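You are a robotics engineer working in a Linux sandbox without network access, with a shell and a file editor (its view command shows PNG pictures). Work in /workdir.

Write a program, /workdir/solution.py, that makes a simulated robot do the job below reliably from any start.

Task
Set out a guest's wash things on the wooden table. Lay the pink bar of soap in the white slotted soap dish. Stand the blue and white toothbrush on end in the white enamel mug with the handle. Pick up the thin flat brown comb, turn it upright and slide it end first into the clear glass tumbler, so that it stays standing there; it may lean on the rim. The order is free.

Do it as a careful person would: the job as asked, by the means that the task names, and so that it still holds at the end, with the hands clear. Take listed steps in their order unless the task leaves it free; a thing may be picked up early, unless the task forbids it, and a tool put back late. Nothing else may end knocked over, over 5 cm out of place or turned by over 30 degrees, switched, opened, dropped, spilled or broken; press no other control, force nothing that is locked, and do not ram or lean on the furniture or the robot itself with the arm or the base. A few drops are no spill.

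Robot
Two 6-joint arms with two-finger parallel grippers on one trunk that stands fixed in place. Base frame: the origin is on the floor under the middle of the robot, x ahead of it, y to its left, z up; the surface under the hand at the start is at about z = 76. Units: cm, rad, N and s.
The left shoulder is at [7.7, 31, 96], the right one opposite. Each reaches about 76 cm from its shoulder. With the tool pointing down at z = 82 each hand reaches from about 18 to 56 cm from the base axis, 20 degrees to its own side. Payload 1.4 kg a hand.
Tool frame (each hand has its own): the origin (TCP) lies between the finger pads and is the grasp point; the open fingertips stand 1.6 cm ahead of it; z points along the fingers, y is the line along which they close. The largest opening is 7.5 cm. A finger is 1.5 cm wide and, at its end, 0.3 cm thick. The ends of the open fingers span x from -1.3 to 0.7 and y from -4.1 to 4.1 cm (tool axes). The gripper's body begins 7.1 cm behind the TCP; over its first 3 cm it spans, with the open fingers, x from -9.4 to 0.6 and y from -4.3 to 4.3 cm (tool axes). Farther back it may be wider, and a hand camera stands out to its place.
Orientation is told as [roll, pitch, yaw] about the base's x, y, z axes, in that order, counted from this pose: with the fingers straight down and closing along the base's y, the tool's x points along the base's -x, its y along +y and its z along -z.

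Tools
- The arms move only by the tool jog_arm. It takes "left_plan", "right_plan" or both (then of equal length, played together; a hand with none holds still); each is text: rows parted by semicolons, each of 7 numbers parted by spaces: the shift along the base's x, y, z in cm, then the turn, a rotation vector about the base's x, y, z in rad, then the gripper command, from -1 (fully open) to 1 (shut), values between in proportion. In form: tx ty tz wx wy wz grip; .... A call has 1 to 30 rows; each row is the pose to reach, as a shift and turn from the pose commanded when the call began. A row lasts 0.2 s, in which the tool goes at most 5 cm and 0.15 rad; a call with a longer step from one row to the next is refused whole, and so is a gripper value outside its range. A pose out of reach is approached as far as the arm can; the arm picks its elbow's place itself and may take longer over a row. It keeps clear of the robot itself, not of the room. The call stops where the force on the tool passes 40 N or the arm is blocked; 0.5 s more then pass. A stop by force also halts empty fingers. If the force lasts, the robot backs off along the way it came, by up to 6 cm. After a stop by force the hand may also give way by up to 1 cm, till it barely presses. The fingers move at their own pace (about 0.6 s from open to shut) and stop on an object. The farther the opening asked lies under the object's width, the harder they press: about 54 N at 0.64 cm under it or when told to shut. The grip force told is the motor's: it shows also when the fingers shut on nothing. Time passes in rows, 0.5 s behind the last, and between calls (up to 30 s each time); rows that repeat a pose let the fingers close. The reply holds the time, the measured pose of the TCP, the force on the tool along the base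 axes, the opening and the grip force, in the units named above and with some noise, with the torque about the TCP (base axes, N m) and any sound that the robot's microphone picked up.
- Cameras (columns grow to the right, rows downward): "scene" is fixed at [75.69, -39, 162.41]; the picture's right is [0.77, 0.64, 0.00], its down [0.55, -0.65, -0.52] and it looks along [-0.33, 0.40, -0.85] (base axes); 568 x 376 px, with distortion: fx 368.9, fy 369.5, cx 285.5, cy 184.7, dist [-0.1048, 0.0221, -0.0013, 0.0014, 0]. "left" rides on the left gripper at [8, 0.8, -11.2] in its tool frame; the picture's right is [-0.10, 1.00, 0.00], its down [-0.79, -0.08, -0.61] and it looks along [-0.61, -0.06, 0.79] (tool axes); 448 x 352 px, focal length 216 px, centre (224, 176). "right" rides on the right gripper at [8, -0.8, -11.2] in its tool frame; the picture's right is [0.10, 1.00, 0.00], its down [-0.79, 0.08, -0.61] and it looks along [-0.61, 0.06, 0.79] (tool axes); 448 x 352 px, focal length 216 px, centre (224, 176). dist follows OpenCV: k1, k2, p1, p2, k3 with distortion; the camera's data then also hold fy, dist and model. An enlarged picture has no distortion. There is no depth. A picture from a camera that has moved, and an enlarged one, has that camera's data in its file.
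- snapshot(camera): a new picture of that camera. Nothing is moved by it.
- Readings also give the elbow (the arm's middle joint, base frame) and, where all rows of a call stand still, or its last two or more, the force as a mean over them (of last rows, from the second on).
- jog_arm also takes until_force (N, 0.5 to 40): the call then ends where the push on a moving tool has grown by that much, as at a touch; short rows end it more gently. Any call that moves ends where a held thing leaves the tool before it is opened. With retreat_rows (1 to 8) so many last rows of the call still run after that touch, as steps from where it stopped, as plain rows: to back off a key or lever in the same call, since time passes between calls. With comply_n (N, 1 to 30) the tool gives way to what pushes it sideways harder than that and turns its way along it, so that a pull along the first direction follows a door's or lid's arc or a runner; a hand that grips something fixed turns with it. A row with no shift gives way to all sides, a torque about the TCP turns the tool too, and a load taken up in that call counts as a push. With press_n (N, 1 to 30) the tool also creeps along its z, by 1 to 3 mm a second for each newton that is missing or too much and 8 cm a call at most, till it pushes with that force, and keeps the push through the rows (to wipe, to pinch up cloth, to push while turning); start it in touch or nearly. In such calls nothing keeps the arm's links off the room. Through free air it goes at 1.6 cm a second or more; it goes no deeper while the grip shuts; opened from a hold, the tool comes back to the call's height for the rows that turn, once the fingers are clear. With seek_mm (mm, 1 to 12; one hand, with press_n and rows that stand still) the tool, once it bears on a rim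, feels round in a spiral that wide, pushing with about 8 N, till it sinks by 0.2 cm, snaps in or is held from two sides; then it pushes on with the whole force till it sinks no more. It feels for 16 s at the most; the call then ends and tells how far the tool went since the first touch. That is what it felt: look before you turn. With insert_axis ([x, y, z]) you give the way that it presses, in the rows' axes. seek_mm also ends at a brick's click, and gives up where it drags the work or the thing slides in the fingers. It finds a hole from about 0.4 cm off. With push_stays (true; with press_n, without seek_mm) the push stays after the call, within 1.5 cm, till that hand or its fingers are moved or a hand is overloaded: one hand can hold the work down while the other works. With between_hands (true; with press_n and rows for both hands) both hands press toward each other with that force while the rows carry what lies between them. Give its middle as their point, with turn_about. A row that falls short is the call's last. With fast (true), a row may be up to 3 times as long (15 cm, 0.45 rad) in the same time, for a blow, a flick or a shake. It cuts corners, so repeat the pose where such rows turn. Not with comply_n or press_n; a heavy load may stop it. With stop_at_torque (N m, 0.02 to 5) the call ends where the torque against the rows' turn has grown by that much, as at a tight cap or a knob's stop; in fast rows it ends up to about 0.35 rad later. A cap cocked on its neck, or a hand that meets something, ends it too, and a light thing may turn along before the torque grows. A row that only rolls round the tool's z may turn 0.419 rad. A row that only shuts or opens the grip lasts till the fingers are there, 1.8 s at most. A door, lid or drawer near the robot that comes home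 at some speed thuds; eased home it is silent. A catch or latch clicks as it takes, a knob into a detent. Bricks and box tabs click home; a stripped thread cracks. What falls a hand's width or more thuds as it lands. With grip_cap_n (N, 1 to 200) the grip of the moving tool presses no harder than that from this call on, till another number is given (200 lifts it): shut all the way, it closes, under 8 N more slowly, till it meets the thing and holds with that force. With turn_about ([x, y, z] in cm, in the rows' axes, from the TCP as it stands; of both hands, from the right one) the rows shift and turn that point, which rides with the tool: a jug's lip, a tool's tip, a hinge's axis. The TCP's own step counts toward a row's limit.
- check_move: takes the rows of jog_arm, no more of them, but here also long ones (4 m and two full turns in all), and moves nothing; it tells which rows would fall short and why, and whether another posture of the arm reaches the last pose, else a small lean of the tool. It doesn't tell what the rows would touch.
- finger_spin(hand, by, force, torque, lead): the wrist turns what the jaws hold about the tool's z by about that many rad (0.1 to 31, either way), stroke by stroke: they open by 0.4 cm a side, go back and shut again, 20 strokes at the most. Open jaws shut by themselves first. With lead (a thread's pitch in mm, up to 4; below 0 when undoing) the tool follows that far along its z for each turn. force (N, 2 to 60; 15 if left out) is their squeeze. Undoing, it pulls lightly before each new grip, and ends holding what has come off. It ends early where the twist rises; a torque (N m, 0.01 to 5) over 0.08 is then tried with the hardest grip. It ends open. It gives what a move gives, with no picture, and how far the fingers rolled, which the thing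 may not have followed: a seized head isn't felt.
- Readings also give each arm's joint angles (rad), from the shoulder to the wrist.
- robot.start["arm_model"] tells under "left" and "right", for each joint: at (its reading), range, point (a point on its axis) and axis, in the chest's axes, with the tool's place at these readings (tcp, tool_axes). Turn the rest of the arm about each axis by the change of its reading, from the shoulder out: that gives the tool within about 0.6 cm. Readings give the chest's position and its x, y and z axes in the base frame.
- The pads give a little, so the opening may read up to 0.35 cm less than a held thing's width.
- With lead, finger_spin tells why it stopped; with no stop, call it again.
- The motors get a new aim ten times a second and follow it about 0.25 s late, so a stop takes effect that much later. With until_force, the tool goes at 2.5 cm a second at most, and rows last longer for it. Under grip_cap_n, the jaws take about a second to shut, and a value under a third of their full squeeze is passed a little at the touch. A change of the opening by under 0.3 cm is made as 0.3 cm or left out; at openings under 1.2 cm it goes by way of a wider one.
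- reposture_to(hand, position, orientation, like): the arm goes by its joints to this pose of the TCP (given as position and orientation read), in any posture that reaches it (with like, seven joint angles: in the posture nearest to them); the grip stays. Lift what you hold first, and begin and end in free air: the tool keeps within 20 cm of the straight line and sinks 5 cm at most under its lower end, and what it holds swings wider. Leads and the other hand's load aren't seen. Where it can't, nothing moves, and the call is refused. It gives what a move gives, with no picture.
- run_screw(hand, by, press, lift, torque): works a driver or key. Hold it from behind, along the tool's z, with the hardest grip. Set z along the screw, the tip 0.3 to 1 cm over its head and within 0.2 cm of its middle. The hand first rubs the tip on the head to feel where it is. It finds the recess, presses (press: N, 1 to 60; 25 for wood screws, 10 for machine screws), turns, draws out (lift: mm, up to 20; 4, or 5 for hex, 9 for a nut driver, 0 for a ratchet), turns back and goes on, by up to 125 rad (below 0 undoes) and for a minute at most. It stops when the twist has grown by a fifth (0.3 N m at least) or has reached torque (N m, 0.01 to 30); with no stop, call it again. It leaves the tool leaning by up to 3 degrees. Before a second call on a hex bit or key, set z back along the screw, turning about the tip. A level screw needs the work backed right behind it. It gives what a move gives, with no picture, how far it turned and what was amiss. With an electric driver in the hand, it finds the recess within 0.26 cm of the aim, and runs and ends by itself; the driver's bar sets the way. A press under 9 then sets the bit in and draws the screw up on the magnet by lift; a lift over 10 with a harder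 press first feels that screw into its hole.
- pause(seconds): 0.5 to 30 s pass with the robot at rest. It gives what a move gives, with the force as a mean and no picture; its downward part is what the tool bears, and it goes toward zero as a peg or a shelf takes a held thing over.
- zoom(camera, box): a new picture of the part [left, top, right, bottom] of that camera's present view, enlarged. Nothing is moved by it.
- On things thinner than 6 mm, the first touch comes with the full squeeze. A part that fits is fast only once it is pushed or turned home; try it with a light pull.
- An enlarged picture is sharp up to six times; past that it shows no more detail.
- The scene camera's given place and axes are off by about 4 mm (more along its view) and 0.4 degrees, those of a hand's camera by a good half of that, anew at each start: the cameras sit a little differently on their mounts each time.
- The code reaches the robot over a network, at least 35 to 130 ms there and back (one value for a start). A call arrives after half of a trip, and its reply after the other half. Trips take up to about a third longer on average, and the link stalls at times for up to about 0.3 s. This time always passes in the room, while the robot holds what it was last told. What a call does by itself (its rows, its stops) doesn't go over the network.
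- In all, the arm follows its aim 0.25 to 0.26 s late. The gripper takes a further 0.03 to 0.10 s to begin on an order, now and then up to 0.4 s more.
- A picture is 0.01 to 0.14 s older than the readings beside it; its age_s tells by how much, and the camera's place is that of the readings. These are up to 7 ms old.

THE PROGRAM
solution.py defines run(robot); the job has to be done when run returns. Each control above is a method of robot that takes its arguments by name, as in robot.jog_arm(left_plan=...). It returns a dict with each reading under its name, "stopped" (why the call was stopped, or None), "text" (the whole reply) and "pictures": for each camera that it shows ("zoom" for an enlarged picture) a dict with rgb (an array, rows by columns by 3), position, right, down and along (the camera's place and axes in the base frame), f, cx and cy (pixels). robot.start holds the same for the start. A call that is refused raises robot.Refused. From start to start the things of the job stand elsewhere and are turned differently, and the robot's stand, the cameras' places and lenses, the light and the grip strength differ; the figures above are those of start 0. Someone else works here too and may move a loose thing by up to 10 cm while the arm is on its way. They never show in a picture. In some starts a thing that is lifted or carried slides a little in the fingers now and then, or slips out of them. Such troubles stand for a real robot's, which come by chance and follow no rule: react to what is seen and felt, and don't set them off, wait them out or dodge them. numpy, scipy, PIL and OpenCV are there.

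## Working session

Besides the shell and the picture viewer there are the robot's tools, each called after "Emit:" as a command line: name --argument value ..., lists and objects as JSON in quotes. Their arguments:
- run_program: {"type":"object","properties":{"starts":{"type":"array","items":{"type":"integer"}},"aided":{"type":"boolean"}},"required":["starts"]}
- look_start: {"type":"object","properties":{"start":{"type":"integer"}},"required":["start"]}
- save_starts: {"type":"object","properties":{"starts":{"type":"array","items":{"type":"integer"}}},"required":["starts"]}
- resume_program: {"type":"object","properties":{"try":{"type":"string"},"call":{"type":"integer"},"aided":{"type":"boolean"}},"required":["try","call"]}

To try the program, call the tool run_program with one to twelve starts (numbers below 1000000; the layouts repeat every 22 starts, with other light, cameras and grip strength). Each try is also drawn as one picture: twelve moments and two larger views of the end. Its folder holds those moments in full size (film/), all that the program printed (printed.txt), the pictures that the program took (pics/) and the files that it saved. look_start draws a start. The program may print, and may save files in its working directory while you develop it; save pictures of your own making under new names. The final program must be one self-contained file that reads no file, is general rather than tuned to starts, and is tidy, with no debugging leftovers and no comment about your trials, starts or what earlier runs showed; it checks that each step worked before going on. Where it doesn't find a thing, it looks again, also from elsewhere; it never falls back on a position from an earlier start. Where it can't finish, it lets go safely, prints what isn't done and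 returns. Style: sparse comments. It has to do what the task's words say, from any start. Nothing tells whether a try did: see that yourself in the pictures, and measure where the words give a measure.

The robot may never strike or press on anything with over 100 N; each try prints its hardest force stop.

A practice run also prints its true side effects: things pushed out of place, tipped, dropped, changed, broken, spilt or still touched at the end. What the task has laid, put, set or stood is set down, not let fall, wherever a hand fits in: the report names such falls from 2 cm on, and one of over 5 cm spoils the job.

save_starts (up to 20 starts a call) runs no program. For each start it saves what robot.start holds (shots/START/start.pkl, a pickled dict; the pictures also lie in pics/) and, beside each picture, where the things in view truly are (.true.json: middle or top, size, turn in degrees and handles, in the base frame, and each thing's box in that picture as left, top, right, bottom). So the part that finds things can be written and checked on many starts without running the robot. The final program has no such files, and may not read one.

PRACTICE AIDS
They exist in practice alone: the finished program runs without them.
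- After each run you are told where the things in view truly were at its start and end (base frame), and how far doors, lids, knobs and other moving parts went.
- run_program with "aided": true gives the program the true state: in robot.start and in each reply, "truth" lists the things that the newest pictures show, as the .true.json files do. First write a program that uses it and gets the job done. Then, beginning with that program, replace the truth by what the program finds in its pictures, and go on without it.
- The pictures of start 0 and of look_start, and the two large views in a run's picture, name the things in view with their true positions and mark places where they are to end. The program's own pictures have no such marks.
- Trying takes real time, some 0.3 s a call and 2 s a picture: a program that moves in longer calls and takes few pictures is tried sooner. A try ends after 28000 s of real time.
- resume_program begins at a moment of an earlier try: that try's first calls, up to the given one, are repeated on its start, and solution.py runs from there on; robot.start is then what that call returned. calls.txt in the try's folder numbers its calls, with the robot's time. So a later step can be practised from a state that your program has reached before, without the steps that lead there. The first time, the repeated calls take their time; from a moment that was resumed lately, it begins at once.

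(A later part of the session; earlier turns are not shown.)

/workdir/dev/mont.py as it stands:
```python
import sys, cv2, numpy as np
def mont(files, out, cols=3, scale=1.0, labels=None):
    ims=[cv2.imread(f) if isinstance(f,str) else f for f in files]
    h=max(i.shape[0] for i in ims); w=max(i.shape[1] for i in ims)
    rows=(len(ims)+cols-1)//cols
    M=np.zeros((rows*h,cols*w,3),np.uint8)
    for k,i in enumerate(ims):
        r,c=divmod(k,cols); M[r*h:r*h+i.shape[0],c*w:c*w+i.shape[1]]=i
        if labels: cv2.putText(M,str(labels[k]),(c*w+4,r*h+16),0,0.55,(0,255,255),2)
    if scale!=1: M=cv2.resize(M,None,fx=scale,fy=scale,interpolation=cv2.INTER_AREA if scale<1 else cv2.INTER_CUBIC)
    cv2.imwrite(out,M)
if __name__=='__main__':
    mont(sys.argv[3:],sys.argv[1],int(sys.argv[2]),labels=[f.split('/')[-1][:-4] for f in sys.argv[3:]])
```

View /workdir/dev/m0.png

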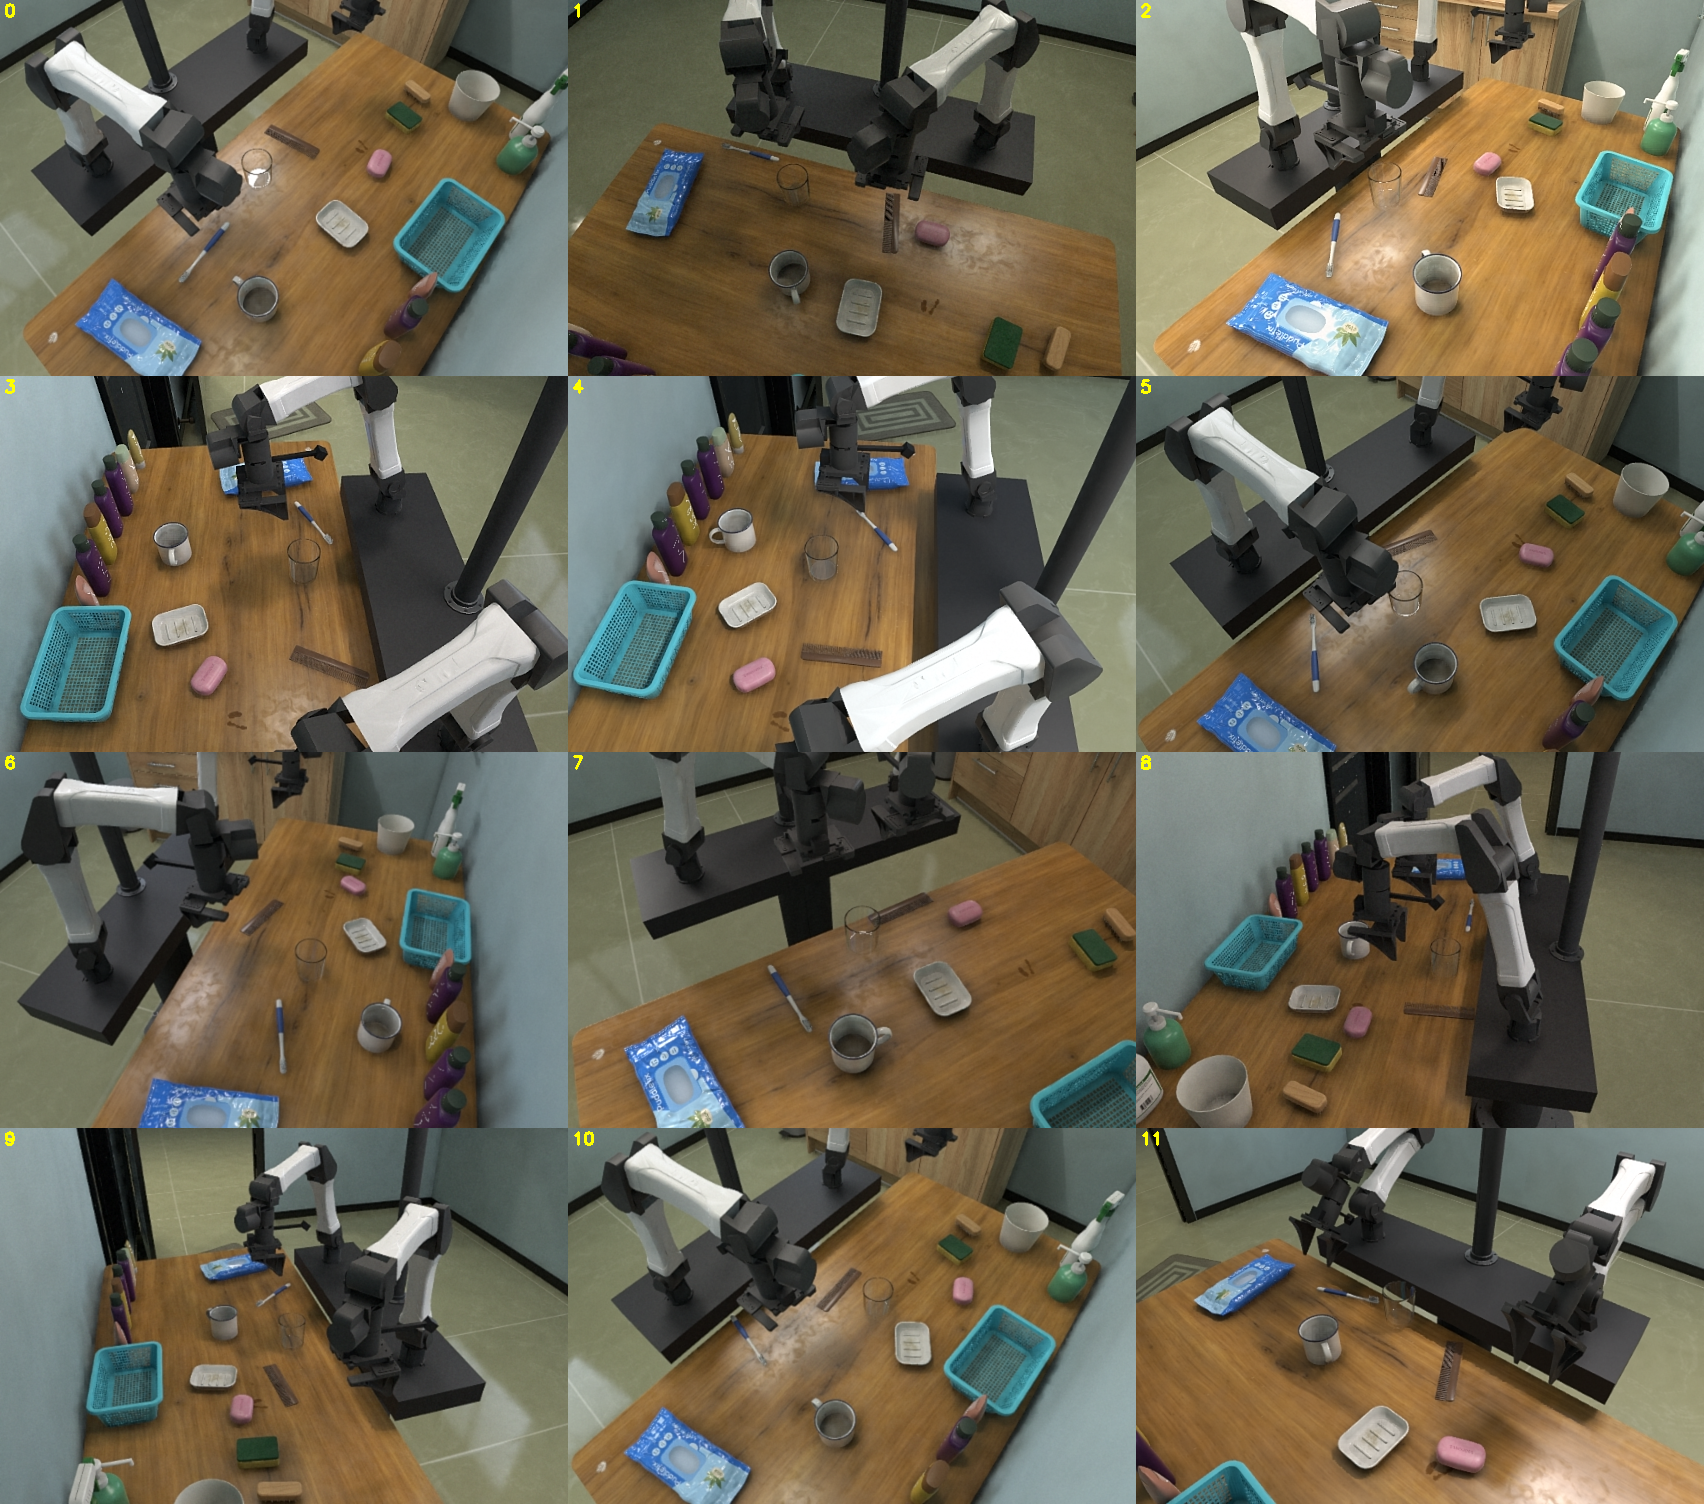

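View /workdir/dev/m1.png

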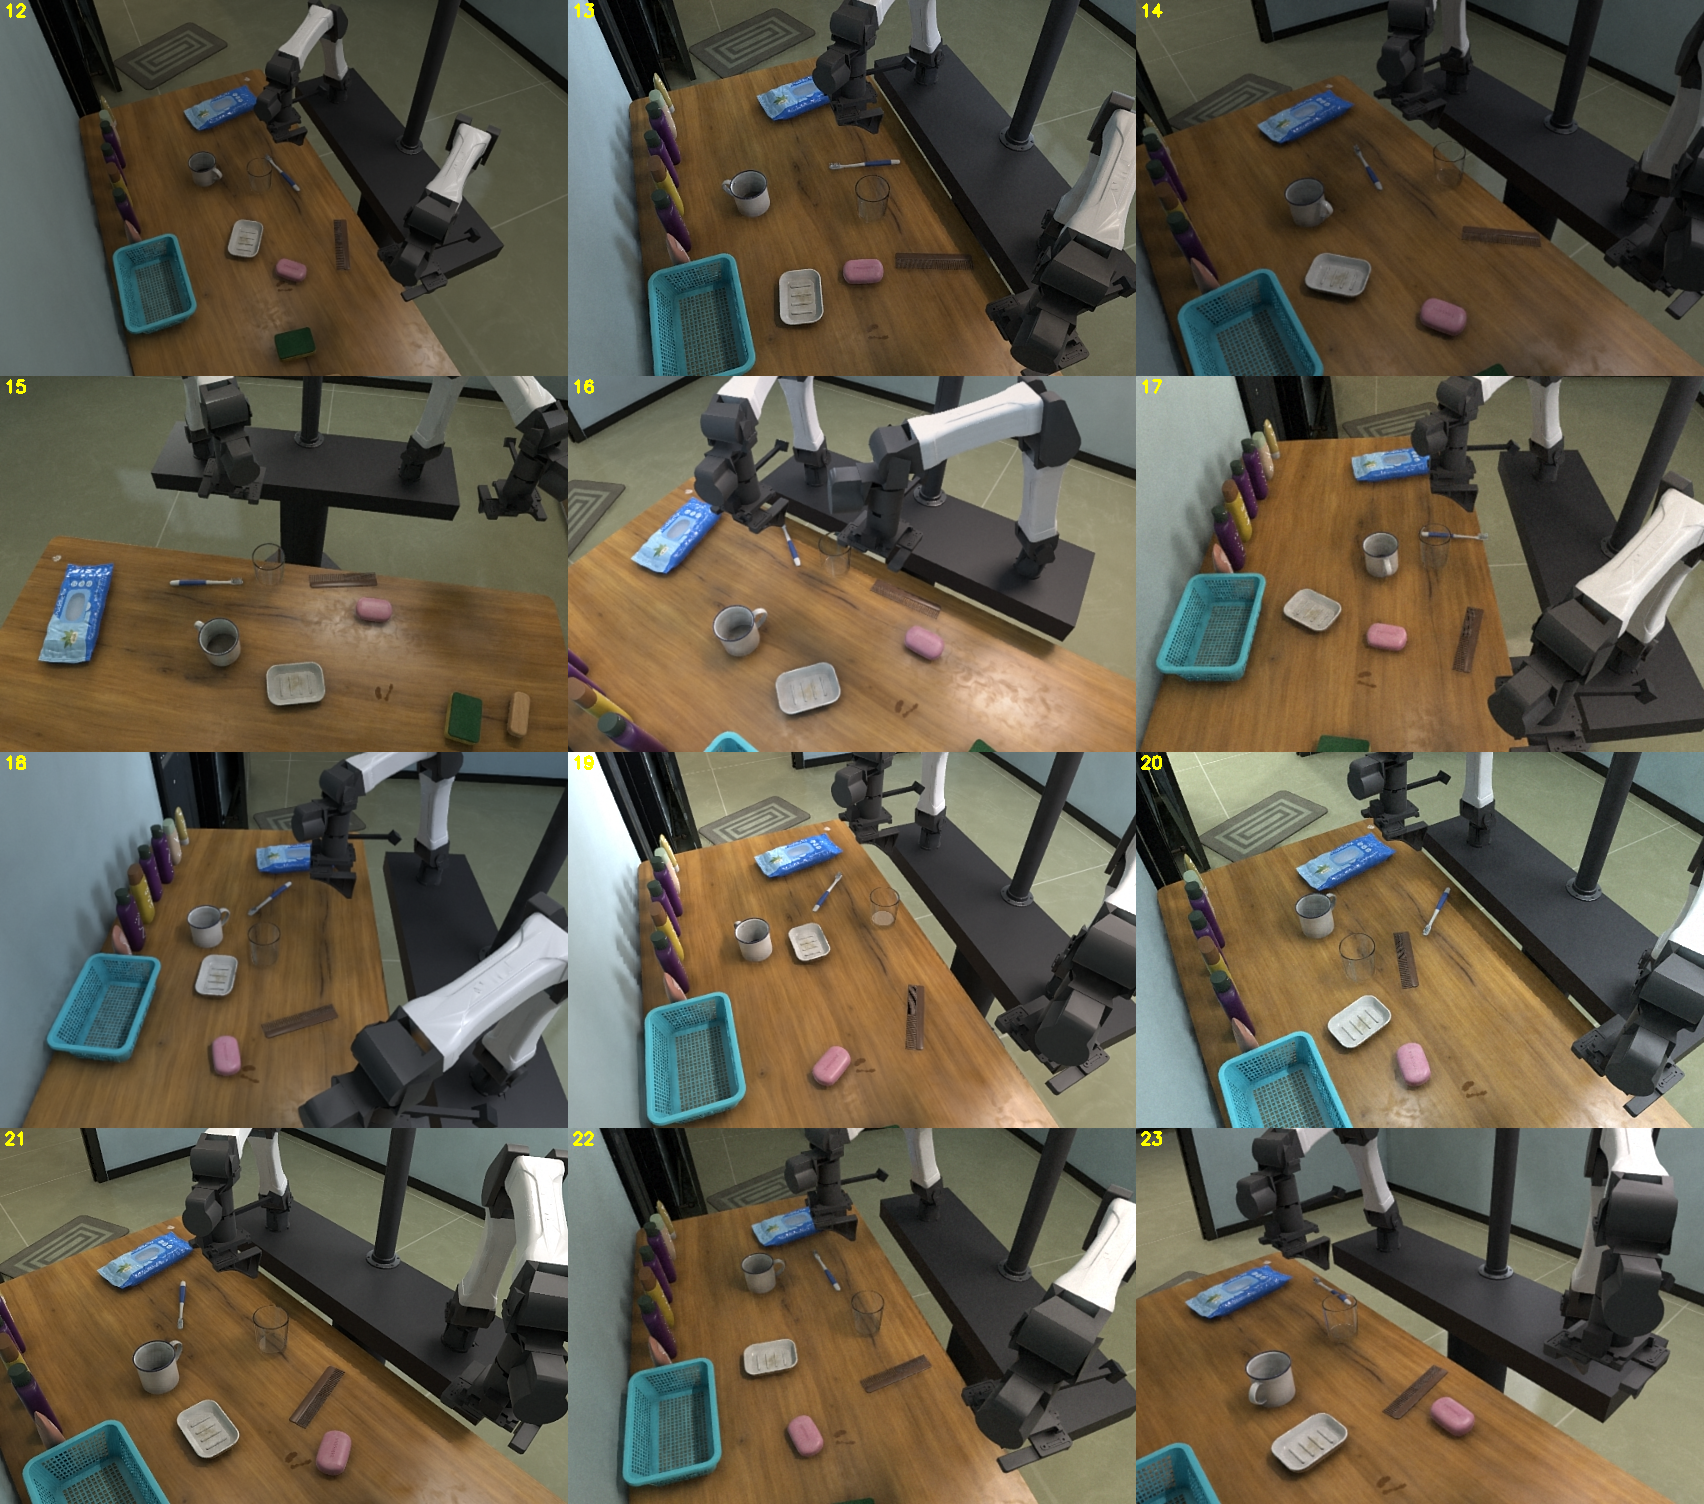

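```bash
cd /workdir; python3 -c "
import json,pickle,numpy as np
np.set_printoptions(precision=2,suppress=True,linewidth=200)
for s in range(0,40):
    d=pickle.load(open(f'shots/{s}/start.pkl','rb'))
    T={}
    for c in ['scene','left','right']:
        for t in json.load(open(f'shots/{s}/pics/000_{c}.true.json'))['things']:
            if 'centre' in t: T[t['name']]=t
    p=d['pictures']['scene']
    print(s,T['comb']['foot_top_z'],d['chest position'],d['left_position'],d['right_position'],p['position'],p['f'],p['rgb'].shape,d['pictures']['left']['f'],d['pictures']['right']['f'], T.get('sponge',{}).get('centre'),T.get('wipes pack',{}).get('centre'))
"
cat > solution.py <<'E'
import numpy as np, pickle, time
def run(robot):
    s=robot.start
    print([k for k in s], [m for m in dir(robot) if not m.startswith('_')])
    for t in s['truth'] if isinstance(s['truth'],list) else [s['truth']]: print(t)
    T={t['name']:t for t in s['truth'] if 'box' in t}
    for n in ['bar of soap','soap dish','toothbrush','enamel mug','comb','tumbler']:
        b=T[n]['box']; cx=(b[0]+b[2])//2; cy=(b[1]+b[3])//2
        t0=time.time()
        r=robot.zoom(camera='scene',box=[cx-48,cy-48,cx+48,cy+48])
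        p=r['pictures']['zoom']
        print(n,time.time()-t0,r['text'],{k:(v if k!='rgb' else v.shape) for k,v in p.items()})
    r=robot.jog_arm(left_plan='0 -4 0 0 0 0 -1;0 -8 0 0 0 0 -1;0 -12 0 0 0 0 -1;2 -16 0 0 0 0 -1;4 -20 0 0 0 0 -1;6 -24 0 0 0 0 -1;8 -28 0 0 0 0 -1')
    print(r['text'],list(r),list(r['pictures']))
    print(robot.check_move(left_plan='40 0 0 0 0 0 -1'))
    r=robot.snapshot(camera='left'); print(r['text'],list(r),list(r['pictures']))
    r=robot.zoom(camera='left',box=[0,0,448,352]); print(r['text'],r['pictures']['zoom']['rgb'].shape)
    r=robot.zoom(camera='scene',box=[0,0,568,376]); print(r['text'],r['pictures']['zoom']['rgb'].shape)
    r=robot.pause(seconds=1); print(r['text'])
E
```

```text
0 [76.0, 76.4] [0.01, -0.01, 96.0] [27.39, 45.15, 96.13] [37.19, -23.04, 96.35] [ 75.69 -39.   162.41] 368.9 (376, 568, 3) 216.4 216.4 [55.0, 42.0, 77.6] [42.7, -50.4, 77.8]
1 [76.0, 76.4] [-0.0, 0.01, 96.01] [31.38, 10.38, 96.35] [28.72, -16.93, 100.53] [ 76.02  14.55 160.39] 362.6 (376, 568, 3) 216.4 216.4 [55.0, 42.0, 77.6] [42.7, -50.4, 77.8]
2 [76.0, 76.4] [-0.0, 0.0, 96.0] [30.72, 38.07, 96.32] [31.15, -33.01, 99.39] [ 74.25 -73.51 137.83] 375.3 (376, 568, 3) 216.4 216.4 [50.0, 37.0, 77.6] [37.7, -55.4, 77.8]
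3 [76.0, 76.4] [-0.01, 0.0, 96.01] [29.53, 41.14, 96.11] [33.49, -21.1, 96.33] [ 37.55  53.88 165.16] 447.2 (376, 568, 3) 216.4 216.4 [50.0, 37.0, 77.6] [37.7, -55.4, 77.8]
4 [76.0, 76.4] [-0.0, -0.0, 96.0] [28.18, 43.41, 96.13] [34.01, -19.99, 96.34] [ 27.18  58.14 165.14] 463.7 (376, 568, 3) 216.4 216.4 [50.0, 42.0, 77.6] [37.7, -50.4, 77.8]
5 [76.0, 76.4] [0.01, -0.01, 95.99] [28.0, 44.04, 96.24] [34.86, -23.84, 96.31] [ 71.93 -42.23 159.98] 401.6 (376, 568, 3) 216.4 216.4 [50.0, 42.0, 77.6] [37.7, -50.4, 77.8]
6 [76.0, 76.4] [0.0, 0.01, 96.0] [26.77, 45.96, 96.27] [29.23, -15.82, 98.99] [ 63.06 -65.22 152.06] 356.3 (376, 568, 3) 216.4 216.4 [55.0, 42.0, 77.6] [42.7, -50.4, 77.8]
7 [76.0, 76.4] [-0.02, 0.02, 96.01] [30.77, 12.86, 100.64] [26.33, -6.59, 96.4] [ 87.85 -28.22 150.24] 398.0 (376, 568, 3) 216.4 216.4 None None
8 [76.0, 76.4] [0.01, 0.01, 96.0] [34.83, 18.63, 96.37] [32.14, -8.52, 96.41] [ 13.26 100.07 156.91] 463.7 (376, 568, 3) 216.4 216.4 [50.0, 37.0, 77.6] None
9 [76.0, 76.4] [-0.03, -0.01, 96.0] [24.58, 48.31, 99.2] [31.31, -11.64, 96.37] [ 62.48 111.82 161.37] 463.7 (376, 568, 3) 216.4 216.4 [50.0, 42.0, 77.6] [37.7, -50.4, 77.8]
10 [76.0, 76.4] [-0.0, -0.0, 95.99] [27.35, 44.67, 98.57] [33.31, -20.83, 96.34] [ 76.68 -45.12 160.1 ] 371.0 (376, 568, 3) 216.4 216.4 [50.0, 37.0, 77.6] [37.7, -55.4, 77.8]
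11 [76.0, 76.4] [0.01, -0.0, 95.99] [24.91, 31.32, 87.98] [24.65, -31.24, 87.7] [ 74.06  45.19 140.93] 391.3 (376, 568, 3) 216.4 216.4 [50.0, 42.0, 77.6] [37.7, -50.3, 77.8]
12 [76.0, 76.4] [-0.0, 0.0, 96.01] [26.1, 46.8, 100.9] [31.75, -10.0, 96.37] [ 74.25  80.06 193.65] 463.7 (376, 568, 3) 216.4 216.4 [55.0, 42.0, 77.6] None
13 [76.0, 76.4] [0.01, -0.02, 96.01] [24.18, 48.57, 96.1] [31.76, -9.99, 96.39] [ 62.61  62.63 166.79] 463.7 (376, 568, 3) 216.4 216.4 [50.0, 47.0, 77.6] [37.7, -45.3, 77.8]
14 [76.0, 76.4] [0.01, 0.01, 95.99] [27.35, 45.25, 96.21] [30.92, -12.23, 96.36] [ 80.22  53.27 151.2 ] 435.1 (376, 568, 3) 216.4 216.4 [55.0, 37.0, 77.6] None
15 [76.0, 76.4] [-0.01, -0.0, 96.0] [26.22, 46.59, 96.14] [31.05, -12.02, 99.42] [ 93.88   7.41 164.31] 398.0 (376, 568, 3) 216.4 216.4 None None
16 [76.0, 76.4] [0.01, 0.01, 95.98] [27.01, 4.51, 96.37] [32.12, -22.96, 96.34] [ 73.85  25.9  153.12] 381.4 (376, 568, 3) 216.4 216.4 [50.0, 37.0, 77.6] [37.7, -55.4, 77.8]
17 [76.0, 76.4] [0.01, 0.0, 95.99] [26.05, 47.09, 96.21] [31.68, -9.54, 96.31] [ 48.07  74.23 161.99] 463.7 (376, 568, 3) 216.4 216.4 [60.0, 42.0, 77.6] None
18 [76.0, 76.4] [0.02, 0.01, 96.01] [26.97, 45.02, 96.3] [30.46, -13.77, 96.35] [ 41.88  66.63 158.61] 426.9 (376, 568, 3) 216.4 216.4 [55.0, 42.0, 77.6] [42.7, -50.4, 77.8]
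19 [76.0, 76.4] [-0.0, -0.0, 95.99] [27.78, 44.1, 101.05] [29.01, -16.38, 100.93] [ 67.38  59.53 156.5 ] 403.4 (376, 568, 3) 216.4 216.4 [55.0, 42.0, 77.6] [42.7, -50.4, 77.8]
20 [76.0, 76.4] [-0.0, 0.0, 96.0] [29.15, 42.02, 96.12] [30.96, -24.32, 99.48] [ 74.45  53.4  161.21] 463.7 (376, 568, 3) 216.4 216.4 [50.0, 42.0, 77.6] [37.7, -50.4, 77.8]
21 [76.0, 76.4] [-0.02, 0.01, 96.01] [25.2, 47.58, 96.3] [32.38, -8.26, 96.39] [ 77.17  59.1  152.37] 460.2 (376, 568, 3) 216.4 216.4 [50.0, 42.0, 77.6] None
22 [76.0, 76.4] [-0.0, -0.0, 95.99] [27.41, 45.18, 100.37] [35.13, -18.0, 96.34] [ 61.29  63.78 156.48] 416.5 (376, 568, 3) 216.4 216.4 [55.0, 42.0, 77.6] [42.7, -50.4, 77.8]
23 [76.0, 76.4] [-0.0, 0.01, 96.01] [27.28, 45.33, 98.5] [35.15, -17.94, 96.38] [ 79.18  63.93 140.18] 460.7 (376, 568, 3) 216.4 216.4 [55.0, 42.0, 77.6] [42.7, -50.4, 77.8]
24 [76.0, 76.4] [-0.0, -0.0, 96.0] [30.85, 38.16, 96.15] [29.15, -26.52, 102.09] [ 48.76  62.23 157.7 ] 463.7 (376, 568, 3) 216.4 216.4 [50.0, 37.0, 77.6] [37.7, -55.4, 77.8]
25 [76.0, 76.4] [-0.01, -0.0, 96.01] [29.5, 41.09, 96.13] [33.74, -20.62, 96.34] [ 65.21  64.56 146.85] 435.2 (376, 568, 3) 216.4 216.4 [50.0, 37.0, 77.6] [37.7, -55.4, 77.8]
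26 [76.0, 76.4] [0.01, 0.01, 96.01] [28.37, 43.71, 98.35] [27.41, -19.09, 102.0] [ 71.25 -74.83 186.71] 463.7 (376, 568, 3) 216.4 216.4 [50.0, 42.0, 77.6] [37.7, -50.4, 77.8]
27 [76.0, 76.4] [-0.01, 0.01, 96.01] [27.99, 44.1, 96.24] [28.69, -16.86, 100.23] [ 68.72 -50.07 155.88] 383.9 (376, 568, 3) 216.4 216.4 [50.0, 42.0, 77.6] [37.7, -50.4, 77.8]
28 [76.0, 76.4] [0.01, -0.01, 96.0] [26.72, 45.88, 96.25] [34.72, -18.5, 96.34] [ 60.16  78.81 146.76] 422.3 (376, 568, 3) 216.4 216.4 [55.0, 42.0, 77.6] [42.7, -50.4, 77.8]
29 [76.0, 76.4] [0.0, 0.02, 96.0] [25.24, 47.5, 96.09] [31.87, -9.94, 96.38] [ 92.36  54.51 148.74] 450.5 (376, 568, 3) 216.4 216.4 [65.0, 47.0, 77.6] None
30 [76.0, 76.4] [-0.01, -0.0, 96.0] [23.36, 49.28, 99.46] [26.49, -6.02, 96.42] [ 74.44 -54.05 149.95] 427.3 (376, 568, 3) 216.4 216.4 [50.0, 37.0, 77.6] None
31 [76.0, 76.4] [-0.01, 0.02, 96.02] [24.59, 48.49, 96.25] [25.29, -10.48, 102.31] [ 59.63 -64.93 146.03] 414.1 (376, 568, 3) 216.4 216.4 [50.0, 42.0, 77.6] None
32 [76.0, 76.4] [0.0, -0.0, 96.0] [27.53, 44.95, 96.22] [30.21, -13.52, 96.35] [ 61.66  98.44 181.51] 463.7 (376, 568, 3) 216.4 216.4 [50.0, 37.0, 77.6] None
33 [76.0, 76.4] [-0.0, -0.0, 96.01] [24.9, 31.3, 87.97] [24.65, -31.22, 87.7] [ 57.98  48.85 150.47] 352.4 (376, 568, 3) 216.4 216.4 [50.0, 42.0, 77.6] [37.7, -50.3, 77.8]
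34 [76.0, 76.4] [-0.0, 0.01, 96.0] [26.03, 46.71, 96.14] [26.05, -7.87, 98.49] [ 79.   -47.5  151.72] 365.7 (376, 568, 3) 216.4 216.4 [55.0, 42.0, 77.6] None
35 [76.0, 76.4] [-0.01, 0.01, 96.0] [34.02, 20.23, 96.34] [25.56, -9.76, 100.64] [ 57.15 -62.05 141.17] 428.4 (376, 568, 3) 216.4 216.4 [50.0, 47.0, 77.6] [37.7, -45.4, 77.8]
36 [76.0, 76.4] [0.02, 0.0, 96.0] [27.01, 44.89, 96.12] [35.03, -18.02, 96.34] [ 35.68 -68.44 142.24] 368.7 (376, 568, 3) 216.4 216.4 [55.0, 37.0, 77.6] [42.7, -55.4, 77.8]
37 [76.0, 76.4] [-0.01, 0.0, 95.99] [26.24, 46.57, 100.03] [31.25, -12.74, 96.73] [ 71.27  53.04 163.59] 463.7 (376, 568, 3) 216.4 216.4 None None
38 [76.0, 76.4] [0.01, -0.01, 96.01] [26.28, 7.48, 100.68] [37.16, -21.74, 96.34] [ 71.97  48.45 134.96] 449.8 (376, 568, 3) 216.4 216.4 None [37.7, -55.4, 77.8]
39 [76.0, 76.4] [-0.0, -0.02, 96.01] [25.95, 46.86, 96.04] [30.31, -13.95, 96.32] [ 85.24  61.47 158.01] 463.7 (376, 568, 3) 216.4 216.4 [60.0, 42.0, 77.6] None
```

Emit:
run_program --starts '[0]' --aided true

```text
start 0: the program crashed; ended at 0 s after 0 calls; force stops 0; side effects: none; picture: runs/003_start0/film.png
truly, at the start (base frame, cm): bar of soap middle [58.4, 22.8, 77.5], turned -79.0 degrees; soap dish top [61.2, 0.7, 77.0], turned -6.0 degrees; toothbrush middle [39.5, -26.6, 76.8], turned -84.0 degrees; mug top [58.5, -27.4, 76.4], turned -179.0 degrees; comb middle [34.1, 13.7, 76.2], turned 7.0 degrees; tumbler middle [35.6, -2.4, 80.6], turned -108.0 degrees; enamel mug middle [57.0, -27.4, 80.0], turned -179.0 degrees; wipes pack flap middle [42.7, -50.3, 79.7], turned to -0.0 degrees (shut 0.0, open 176.0); nail brush middle [53.0, 54.0, 77.7], turned -15.0 degrees; sponge middle [55.0, 42.0, 77.6]; wipes pack middle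 [42.7, -50.4, 77.8], turned -170.0 degrees; wet wipe middle [42.8, -50.8, 78.3], its own corners [[50.8, -44.2, 78.3], [33.0, -47.2, 78.3], [33.7, -50.9, 78.4], [51.4, -47.9, 78.4]], 66% lying open; soap dish middle [61.2, 0.7, 77.2], turned -6.0 degrees
truly, at the end (base frame, cm): bar of soap middle [58.4, 22.8, 77.5], turned -79.0 degrees; soap dish top [61.2, 0.7, 77.0], turned -6.0 degrees; toothbrush middle [39.5, -26.6, 76.8], turned -84.0 degrees; mug top [58.5, -27.4, 76.4], turned -179.0 degrees; comb middle [34.1, 13.7, 76.2], turned 7.0 degrees; tumbler middle [35.6, -2.4, 80.6], turned -108.0 degrees; enamel mug middle [57.0, -27.4, 80.0], turned -179.0 degrees; wipes pack flap middle [42.7, -50.3, 79.7], turned to -0.0 degrees (shut 0.0, open 176.0); nail brush middle [53.0, 54.0, 77.7], turned -15.0 degrees; sponge middle [55.0, 42.0, 77.6]; wipes pack middle [42.7, -50.4, 77.8], turned -170.0 degrees; wet wipe middle [42.8, -50.8, 78.3], its own corners [[50.8, -44.2, 78.3], [33.0, -47.2, 78.3], [33.7, -50.9, 78.4], [51.4, -47.9, 78.4]], 66% lying open; soap dish middle [61.2, 0.7, 77.2], turned -6.0 degrees
truly, parts that move: wipes pack flap turns from 0 (shut) to 176 (open) degrees: -0 at the start, -0 to -0 on the way, -0 at the end
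t_force', 'right_wrist_torque', 'right_finger_gap', 'right_grip_force', 'right_joint angles', 'right_elbow', 'chest position', 'chest axes', 'truth', 'pictures', 'arm_model'] ['Refused', 'start']
{'name': 'bar of soap', 'centre': [58.4, 22.8, 77.5], 'size': [8.7, 5.7, 3.0], 'yaw': -79.0, 'tilt': 0, 'foot_top_z': [76.0, 79.0]}
{'name': 'soap dish', 'top': [61.2, 0.7, 77.0], 'size': [9.1, 5.6], 'yaw': -6.0}
{'name': 'toothbrush', 'centre': [39.5, -26.6, 76.8], 'size': [19.0, 1.5, 1.7], 'yaw': -84.0, 'tilt': 0, 'foot_top_z': [76.0, 77.7], 'handles': [[39.1, -22.8, 76.4]]}
{'name': 'mug', 'top': [58.5, -27.4, 76.4], 'size': [5.7, 5.7], 'yaw': -179.0}
{'name': 'comb', 'centre': [34.1, 13.7, 76.2], 'size': [17.5, 4.0, 0.4], 'yaw': 7.0, 'tilt': 0, 'foot_top_z': [76.0, 76.4]}
{'name': 'tumbler', 'centre': [35.6, -2.4, 80.6], 'size': [8.0, 7.8, 9.2], 'yaw': -108.0, 'tilt': 0, 'foot_top_z': [76.0, 85.2]}
{'name': 'enamel mug', 'centre': [57.0, -27.4, 80.0], 'size': [11.8, 8.6, 8.0], 'yaw': -179.0, 'tilt': 0, 'foot_top_z': [76.0, 84.0], 'handles': [[51.3, -27.5, 81.1]]}
{'name': 'wipes pack flap', 'centre': [42.7, -50.3, 79.7], 'handles': [[42.1, -46.8, 79.7]], 'moves': 'turns', 'axis': [0.99, 0.17, 0.0], 'pivot': [43.2, -53.2, 79.7], 'now': -0.0, 'shut_open': [0.0, 176.0]}
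{'name': 'nail brush', 'centre': [53.0, 54.0, 77.7], 'size': [9.5, 3.6, 3.4], 'yaw': -15.0, 'tilt': 0, 'foot_top_z': [76.0, 79.4]}
{'name': 'sponge', 'centre': [55.0, 42.0, 77.6], 'corners': [[59.9, 44.2, 76.3], [51.1, 45.7, 76.3], [50.1, 39.8, 77.7], [58.9, 38.3, 78.9]], 'top_z': 79.2}
{'name': 'wipes pack', 'centre': [42.7, -50.4, 77.8], 'size': [27.3, 12.8, 3.6], 'yaw': -170.0, 'tilt': 0, 'foot_top_z': [76.0, 79.6]}
{'name': 'wet wipe', 'centre': [42.8, -50.8, 78.3], 'corners': [[52.4, -53.4, 78.2], [50.8, -44.2, 78.3], [33.0, -47.2, 78.3], [34.6, -56.5, 78.2]], 'top_z': 78.4, 'own_corners': [[50.8, -44.2, 78.3], [33.0, -47.2, 78.3], [33.7, -50.9, 78.4], [51.4, -47.9, 78.4]], 'lies_open': 0.66}
{'name': 'soap dish', 'centre': [61.2, 0.7, 77.2], 'size': [12.5, 9.0, 2.4], 'yaw': -6.0, 'tilt': 0, 'foot_top_z': [76.0, 78.4]}
Traceback (most recent call last):
  File "solution.py", line 8, in run
    b=T[n]['box']; cx=(b[0]+b[2])//2; cy=(b[1]+b[3])//2
      ~^^^
KeyError: 'bar of soap'
```

```bash
cd /workdir; cat > solution.py <<'E'
import numpy as np, pickle, time
def proj(p,X):
    d=np.array(X)-p['position']; x=d@p['right']/(d@p['along']); y=d@p['down']/(d@p['along'])
    if 'dist' in p:
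        r2=x*x+y*y; k=1+p['dist'][0]*r2+p['dist'][1]*r2*r2; x*=k;y*=k
    return int(p['cx']+p['f']*x),int(p['cy']+p['f']*y)
def run(robot):
    s=robot.start
    T={t['name']:t for t in s['truth'] if 'centre' in t}
    for n in ['bar of soap','soap dish','toothbrush','enamel mug','comb','tumbler']:
        cx,cy=proj(s['pictures']['scene'],T[n]['centre'])
        t0=time.time()
        r=robot.zoom(camera='scene',box=[cx-48,cy-48,cx+48,cy+48])
        p=r['pictures']['zoom']
        print(n,time.time()-t0,r['text'],{k:(v if k!='rgb' else v.shape) for k,v in p.items()})
    t0=time.time()
    r=robot.jog_arm(left_plan='0 -4 0 0 0 0 -1;0 -8 0 0 0 0 -1;0 -12 0 0 0 0 -1;2 -16 0 0 0 0 -1;4 -20 0 0 0 0 -1;6 -24 0 0 0 0 -1;8 -28 0 0 0 0 -1')
    print(time.time()-t0,r['text'],list(r),list(r['pictures']))
    print(robot.check_move(left_plan='40 0 0 0 0 0 -1'))
    t0=time.time()
    r=robot.snapshot(camera='left'); print(time.time()-t0,r['text'],list(r),list(r['pictures']))
    r=robot.zoom(camera='left',box=[0,0,448,352]); print(r['text'],r['pictures']['zoom']['rgb'].shape)
    r=robot.zoom(camera='scene',box=[0,0,568,376]); print(r['text'],r['pictures']['zoom']['rgb'].shape)
    r=robot.pause(seconds=1); print(r['text'])
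E
```

```text
(no output)
```

Emit:
run_program --starts '[0]' --aided true

```text
start 0: the program ran to its end; ended at 4 s after 12 calls; force stops 0; side effects: none; picture: runs/004_start0/film.png
truly, at the start (base frame, cm): bar of soap middle [58.4, 22.8, 77.5], turned -79.0 degrees; soap dish top [61.2, 0.7, 77.0], turned -6.0 degrees; toothbrush middle [39.5, -26.6, 76.8], turned -84.0 degrees; mug top [58.5, -27.4, 76.4], turned -179.0 degrees; comb middle [34.1, 13.7, 76.2], turned 7.0 degrees; tumbler middle [35.6, -2.4, 80.6], turned -108.0 degrees; enamel mug middle [57.0, -27.4, 80.0], turned -179.0 degrees; wipes pack flap middle [42.7, -50.3, 79.7], turned to -0.0 degrees (shut 0.0, open 176.0); nail brush middle [53.0, 54.0, 77.7], turned -15.0 degrees; sponge middle [55.0, 42.0, 77.6]; wipes pack middle [42.7, -50.4, 77.8], turned -170.0 degrees; wet wipe middle [42.8, -50.8, 78.3], its own corners [[50.8, -44.2, 78.3], [33.0, -47.2, 78.3], [33.7, -50.9, 78.4], [51.4, -47.9, 78.4]], 66% lying open; soap dish middle [61.2, 0.7, 77.2], turned -6.0 degrees
truly, at the end (base frame, cm): bar of soap middle [58.4, 22.8, 77.5], turned -79.0 degrees; soap dish top [61.2, 0.7, 77.0], turned -6.0 degrees; toothbrush middle [39.5, -26.6, 76.8], turned -84.0 degrees; mug top [58.5, -27.4, 76.4], turned -179.0 degrees; comb middle [34.1, 13.7, 76.2], turned 7.0 degrees; tumbler middle [35.6, -2.4, 80.6], turned -108.0 degrees; enamel mug middle [57.0, -27.4, 80.0], turned -179.0 degrees; wipes pack flap middle [42.7, -50.3, 79.7], turned to -0.0 degrees (shut 0.0, open 176.0); wipes pack middle [42.7, -50.4, 77.8], turned -170.0 degrees; wet wipe middle [42.8, -50.8, 78.3], its own corners [[50.8, -44.2, 78.3], [33.0, -47.2, 78.3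], [33.7, -50.9, 78.4], [51.4, -47.9, 78.4]], 66% lying open; soap dish middle [61.2, 0.7, 77.2], turned -6.0 degrees; sponge middle [55.0, 42.0, 77.6]; nail brush middle [53.0, 54.0, 77.7], turned -15.0 degrees
truly, parts that move: wipes pack flap turns from 0 (shut) to 176 (open) degrees: -0 at the start, -0 to -0 on the way, -0 at the end
w': -179.0}, {'name': 'comb', 'centre': [34.1, 13.7, 76.2], 'size': [17.5, 4.0, 0.4], 'yaw': 7.0, 'tilt': 0, 'foot_top_z': [76.0, 76.4]}, {'name': 'tumbler', 'centre': [35.6, -2.4, 80.6], 'size': [8.0, 7.8, 9.2], 'yaw': -108.0, 'tilt': 0, 'foot_top_z': [76.0, 85.2]}, {'name': 'enamel mug', 'centre': [57.0, -27.4, 80.0], 'size': [11.8, 8.6, 8.0], 'yaw': -179.0, 'tilt': 0, 'foot_top_z': [76.0, 84.0], 'handles': [[51.3, -27.5, 81.1]]}, {'name': 'wipes pack flap', 'centre': [42.7, -50.3, 79.7], 'handles': [[42.1, -46.8, 79.7]], 'moves': 'turns', 'axis': [0.99, 0.17, 0.0], 'pivot': [43.2, -53.2, 79.7], 'now': -0.0, 'shut_open': [0.0, 176.0]}, {'name': 'wipes pack', 'centre': [42.7, -50.4, 77.8], 'size': [27.3, 12.8, 3.6], 'yaw': -170.0, 'tilt': 0, 'foot_top_z': [76.0, 79.6]}, {'name': 'wet wipe', 'centre': [42.8, -50.8, 78.3], 'corners': [[52.4, -53.4, 78.2], [50.8, -44.2, 78.3], [33.0, -47.2, 78.3], [34.6, -56.5, 78.2]], 'top_z': 78.4, 'own_corners': [[50.8, -44.2, 78.3], [33.0, -47.2, 78.3], [33.7, -50.9, 78.4], [51.4, -47.9, 78.4]], 'lies_open': 0.66}, {'name': 'soap dish', 'centre': [61.2, 0.7, 77.2], 'size': [12.5, 9.0, 2.4], 'yaw': -6.0, 'tilt': 0, 'foot_top_z': [76.0, 78.4]}, {'name': 'sponge', 'centre': [55.0, 42.0, 77.6], 'corners': [[59.9, 44.2, 76.3], [51.1, 45.7, 76.3], [50.1, 39.8, 77.7], [58.9, 38.3, 78.9]], 'top_z': 79.2}, {'name': 'nail brush', 'centre': [53.0, 54.0, 77.7], 'size': [9.5, 3.6, 3.4], 'yaw': -15.0, 'tilt':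 0, 'foot_top_z': [76.0, 79.4]}], 'pictures': {}}
0.37755417823791504 taken ['stopped', 'text', 'taken', 'truth', 'pictures'] ['left']
1.00 times; it has an f, cx and cy of its own (352, 448, 3)
0.91 times; it has an f, cx and cy of its own (377, 568, 3)
time_s: 4.0
left_position: [35.11, 17.02, 96.21]
left_orientation: [-0.003, -0.003, -0.002]
left_contact_force: [-3.7, 1.2, -2.3]
left_mean force: [-4.16, 1.87, -1.6]
left_wrist_torque: [-0.12, -0.01, -0.04]
left_finger_gap: 7.5
left_grip_force: 0.0
left_joint angles: [0.368, 0.333, 0.0, 1.504, 1.3, 1.569, 0.367]
left_elbow: [15.91, 26.2, 120.91]
right_position: [37.2, -23.06, 96.35]
right_orientation: [0.007, -0.004, -0.002]
right_contact_force: [0.6, -0.2, 0.2]
right_mean force: [0.04, 0.09, 0.02]
right_wrist_torque: [0.01, 0.01, -0.03]
right_finger_gap: 7.5
right_grip_force: 0.1
right_joint angles: [0.188, 0.344, 0.0, 1.485, 1.307, 1.564, 0.19]
right_elbow: [16.69, -27.9, 120.9]
chest position: [0.01, -0.01, 96.0]
chest axes: [[1.0, 0.0, 0.0], [0.0, 1.0, 0.0], [0.0, 0.0, 1.0]]
```

```bash
cd /workdir; ls -R runs/004_start0 | head -60; cat runs/004_start0/calls.txt; cut -c1-700 runs/004_start0/printed.txt | head -60; python3 dev/mont.py dev/m.png 3 runs/004_start0/pics/00[1-6]*.png
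```

```text
runs/004_start0:
calls.txt
film
film.png
pics
printed.txt
solution.py

runs/004_start0/film:
00_0s.png
01_0s.png
02_0s.png
03_0s.png
04_0s.png
05_0s.png
06_4s.png
07_4s.png
08_4s.png
09_4s.png
10_4s.png
11_4s.png

runs/004_start0/pics:
000_left.json
000_left.png
000_right.json
000_right.png
000_scene.json
000_scene.png
001_zoom.json
001_zoom.png
002_zoom.json
002_zoom.png
003_zoom.json
003_zoom.png
004_zoom.json
004_zoom.png
005_zoom.json
005_zoom.png
006_zoom.json
006_zoom.png
009_left.json
009_left.png
010_zoom.json
010_zoom.png
011_zoom.json
011_zoom.png
1 0.1 s zoom
2 0.1 s zoom
3 0.2 s zoom
4 0.2 s zoom
5 0.3 s zoom
6 0.3 s zoom
7 2.3 s jog_arm
8 2.4 s check_move
9 2.4 s snapshot
10 2.4 s zoom
11 2.5 s zoom
12 4.0 s pause
bar of soap 0.4526221752166748 3.86 times; it has an f, cx and cy of its own {'position': array([ 75.69, -39.  , 162.41]), 'right': array([0.7652, 0.6437, 0.    ]), 'down': array([ 0.5502, -0.6541, -0.5191]), 'along': array([-0.3342,  0.3972, -0.8547]), 'f': 1424.6, 'cx': -81.9, 'cy': 273.2, 'age_s': 0.106, 'rgb': (377, 568, 3)}
soap dish 0.32404160499572754 3.87 times; it has an f, cx and cy of its own {'position': array([ 75.69, -39.  , 162.41]), 'right': array([0.7652, 0.6437, 0.    ]), 'down': array([ 0.5502, -0.6541, -0.5191]), 'along': array([-0.3342,  0.3972, -0.8547]), 'f': 1428.5, 'cx': 62.5, 'cy': 29.9, 'age_s': 0.089, 'rgb': (377, 568, 3)}
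toothbrush 0.3225429058074951 3.81 times; it has an f, cx and cy of its own {'position': array([ 75.69, -39.  , 162.41]), 'right': array([0.7652, 0.6437, 0.    ]), 'down': array([ 0.5502, -0.6541, -0.5191]), 'along': array([-0.3342,  0.3972, -0.8547]), 'f': 1405.2, 'cx': 597.0, 'cy': -69.7, 'age_s': 0.083, 'rgb': (377, 568, 3)}
enamel mug 0.31612682342529297 3.77 times; it has an f, cx and cy of its own {'position': array([ 75.69, -39.  , 162.41]), 'right': array([0.7652, 0.6437, 0.    ]), 'down': array([ 0.5502, -0.6541, -0.5191]), 'along': array([-0.3342,  0.3972, -0.8547]), 'f': 1389.9, 'cx': 406.4, 'cy': -239.3, 'age_s': 0.076, 'rgb': (377, 568, 3)}
comb 0.3336207866668701 3.90 times; it has an f, cx and cy of its own {'position': array([ 75.69, -39.  , 162.41]), 'right': array([0.7652, 0.6437, 0.    ]), 'down': array([ 0.5502, -0.6541, -0.5191]), 'along': array([-0.3342,  0.3972, -0.8547]), 'f': 1439.2, 'cx': 258.6, 'cy': 359.6, 'age_s': 0.102, 'rgb': (377, 568, 3)}
tumbler 0.34522247314453125 3.90 times; it has an f, cx and cy of its own {'position': array([ 75.69, -39.  , 162.41]), 'right': array([0.7652, 0.6437, 0.    ]), 'down': array([ 0.5502, -0.6541, -0.5191]), 'along': array([-0.3342,  0.3972, -0.8547]), 'f': 1439.2, 'cx': 392.2, 'cy': 241.9, 'age_s': 0.086, 'rgb': (377, 568, 3)}
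1.6572434902191162 time_s: 2.3
left_position: [35.09, 17.03, 96.21]
left_orientation: [-0.003, -0.002, -0.002]
left_contact_force: [-6.1, 3.9, -1.9]
left_wrist_torque: [-0.09, -0.03, -0.06]
left_finger_gap: 7.5
left_grip_force: 0.0
left_joint angles: [0.368, 0.333, 0.0, 1.504, 1.3, 1.569, 0.367]
left_elbow: [15.91, 26.2, 120.91]
right_position: [37.2, -23.06, 96.35]
right_orientation: [0.007, -0.004, -0.002]
right_contact_force: [-0.2, 0.2, -0.2]
right_wrist_torque: [-0.02, -0.01, -0.02]
right_finger_gap: 7.5
right_grip_force: 0.1
right_joint angles: [0.188, 0.344, 0.0, 1.485, 1.307, 1.564, 0.19]
right_elbow: [16.69, -27.9, 120.9]
left joints allow a turn about the tool's z of: [2.443, -1.745]
chest position: [0.01, -0.01, 96.0]
chest axes: [[1.0, 0.0, 0.0], [0.0, 1.0, 0.0], [0.0, 0.0, 1.0]] ['stopped', 'text', 'time_s', 'left_position', 'left_orientation', 'left_contact_force', 'left_wrist_torque', 'left_finger_gap', 'left_grip_force', 'left_joint angles', 'left_elbow', 'right_position', 'right_orientation', 'right_contact_force', 'right_wrist_torque', 'right_finger_gap', 'right_grip_force', 'right_joint angles', 'right_elbow', "left joints allow a turn about the tool's z of", 'chest position', 'chest axes', 'truth', 'pictures'] []
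{'stopped': None, 'text': 'left hand would fall short: row 1 (row 1: joint 4 at its end (1 is at the shoulder); short by 30.6 cm and 0.0 rad; no clear posture reaches the last pose from here)', 'left hand would fall short': 'row 1 (row 1: joint 4 at its end (1 is at the shoulder); short by 30.6 cm and 0.0 rad; no clear posture reaches the last pose from here)', 'truth': [{'name': 'bar of soap', 'centre': [58.4, 22.8, 77.5], 'size': [8.7, 5.7, 3.0], 'yaw': -79.0, 'tilt': 0, 'foot_top_z': [76.0, 79.0]}, {'name': 'soap dish', 'top': [61.2, 0.7, 77.0], 'size': [9.1, 5.6], 'yaw': -6.0}, {'name': 'toothbrush', 'centre': [39.5, -26.6, 76.8], 'size': [19.0, 1.5, 1.7], 'yaw': -84.0, 'tilt': 0, 'foot_
0.37755417823791504 taken ['stopped', 'text', 'taken', 'truth', 'pictures'] ['left']
1.00 times; it has an f, cx and cy of its own (352, 448, 3)
0.91 times; it has an f, cx and cy of its own (377, 568, 3)
time_s: 4.0
left_position: [35.11, 17.02, 96.21]
left_orientation: [-0.003, -0.003, -0.002]
left_contact_force: [-3.7, 1.2, -2.3]
left_mean force: [-4.16, 1.87, -1.6]
left_wrist_torque: [-0.12, -0.01, -0.04]
left_finger_gap: 7.5
left_grip_force: 0.0
left_joint angles: [0.368, 0.333, 0.0, 1.504, 1.3, 1.569, 0.367]
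left_elbow: [15.91, 26.2, 120.91]
right_position: [37.2, -23.06, 96.35]
right_orientation: [0.007, -0.004, -0.002]
right_contact_force: [0.6, -0.2, 0.2]
right_mean force: [0.04, 0.09, 0.02]
right_wrist_torque: [0.01, 0.01, -0.03]
right_finger_gap: 7.5
right_grip_force: 0.1
right_joint angles: [0.188, 0.344, 0.0, 1.485, 1.307, 1.564, 0.19]
right_elbow: [16.69, -27.9, 120.9]
chest position: [0.01, -0.01, 96.0]
chest axes: [[1.0, 0.0, 0.0], [0.0, 1.0, 0.0], [0.0, 0.0, 1.0]]
```

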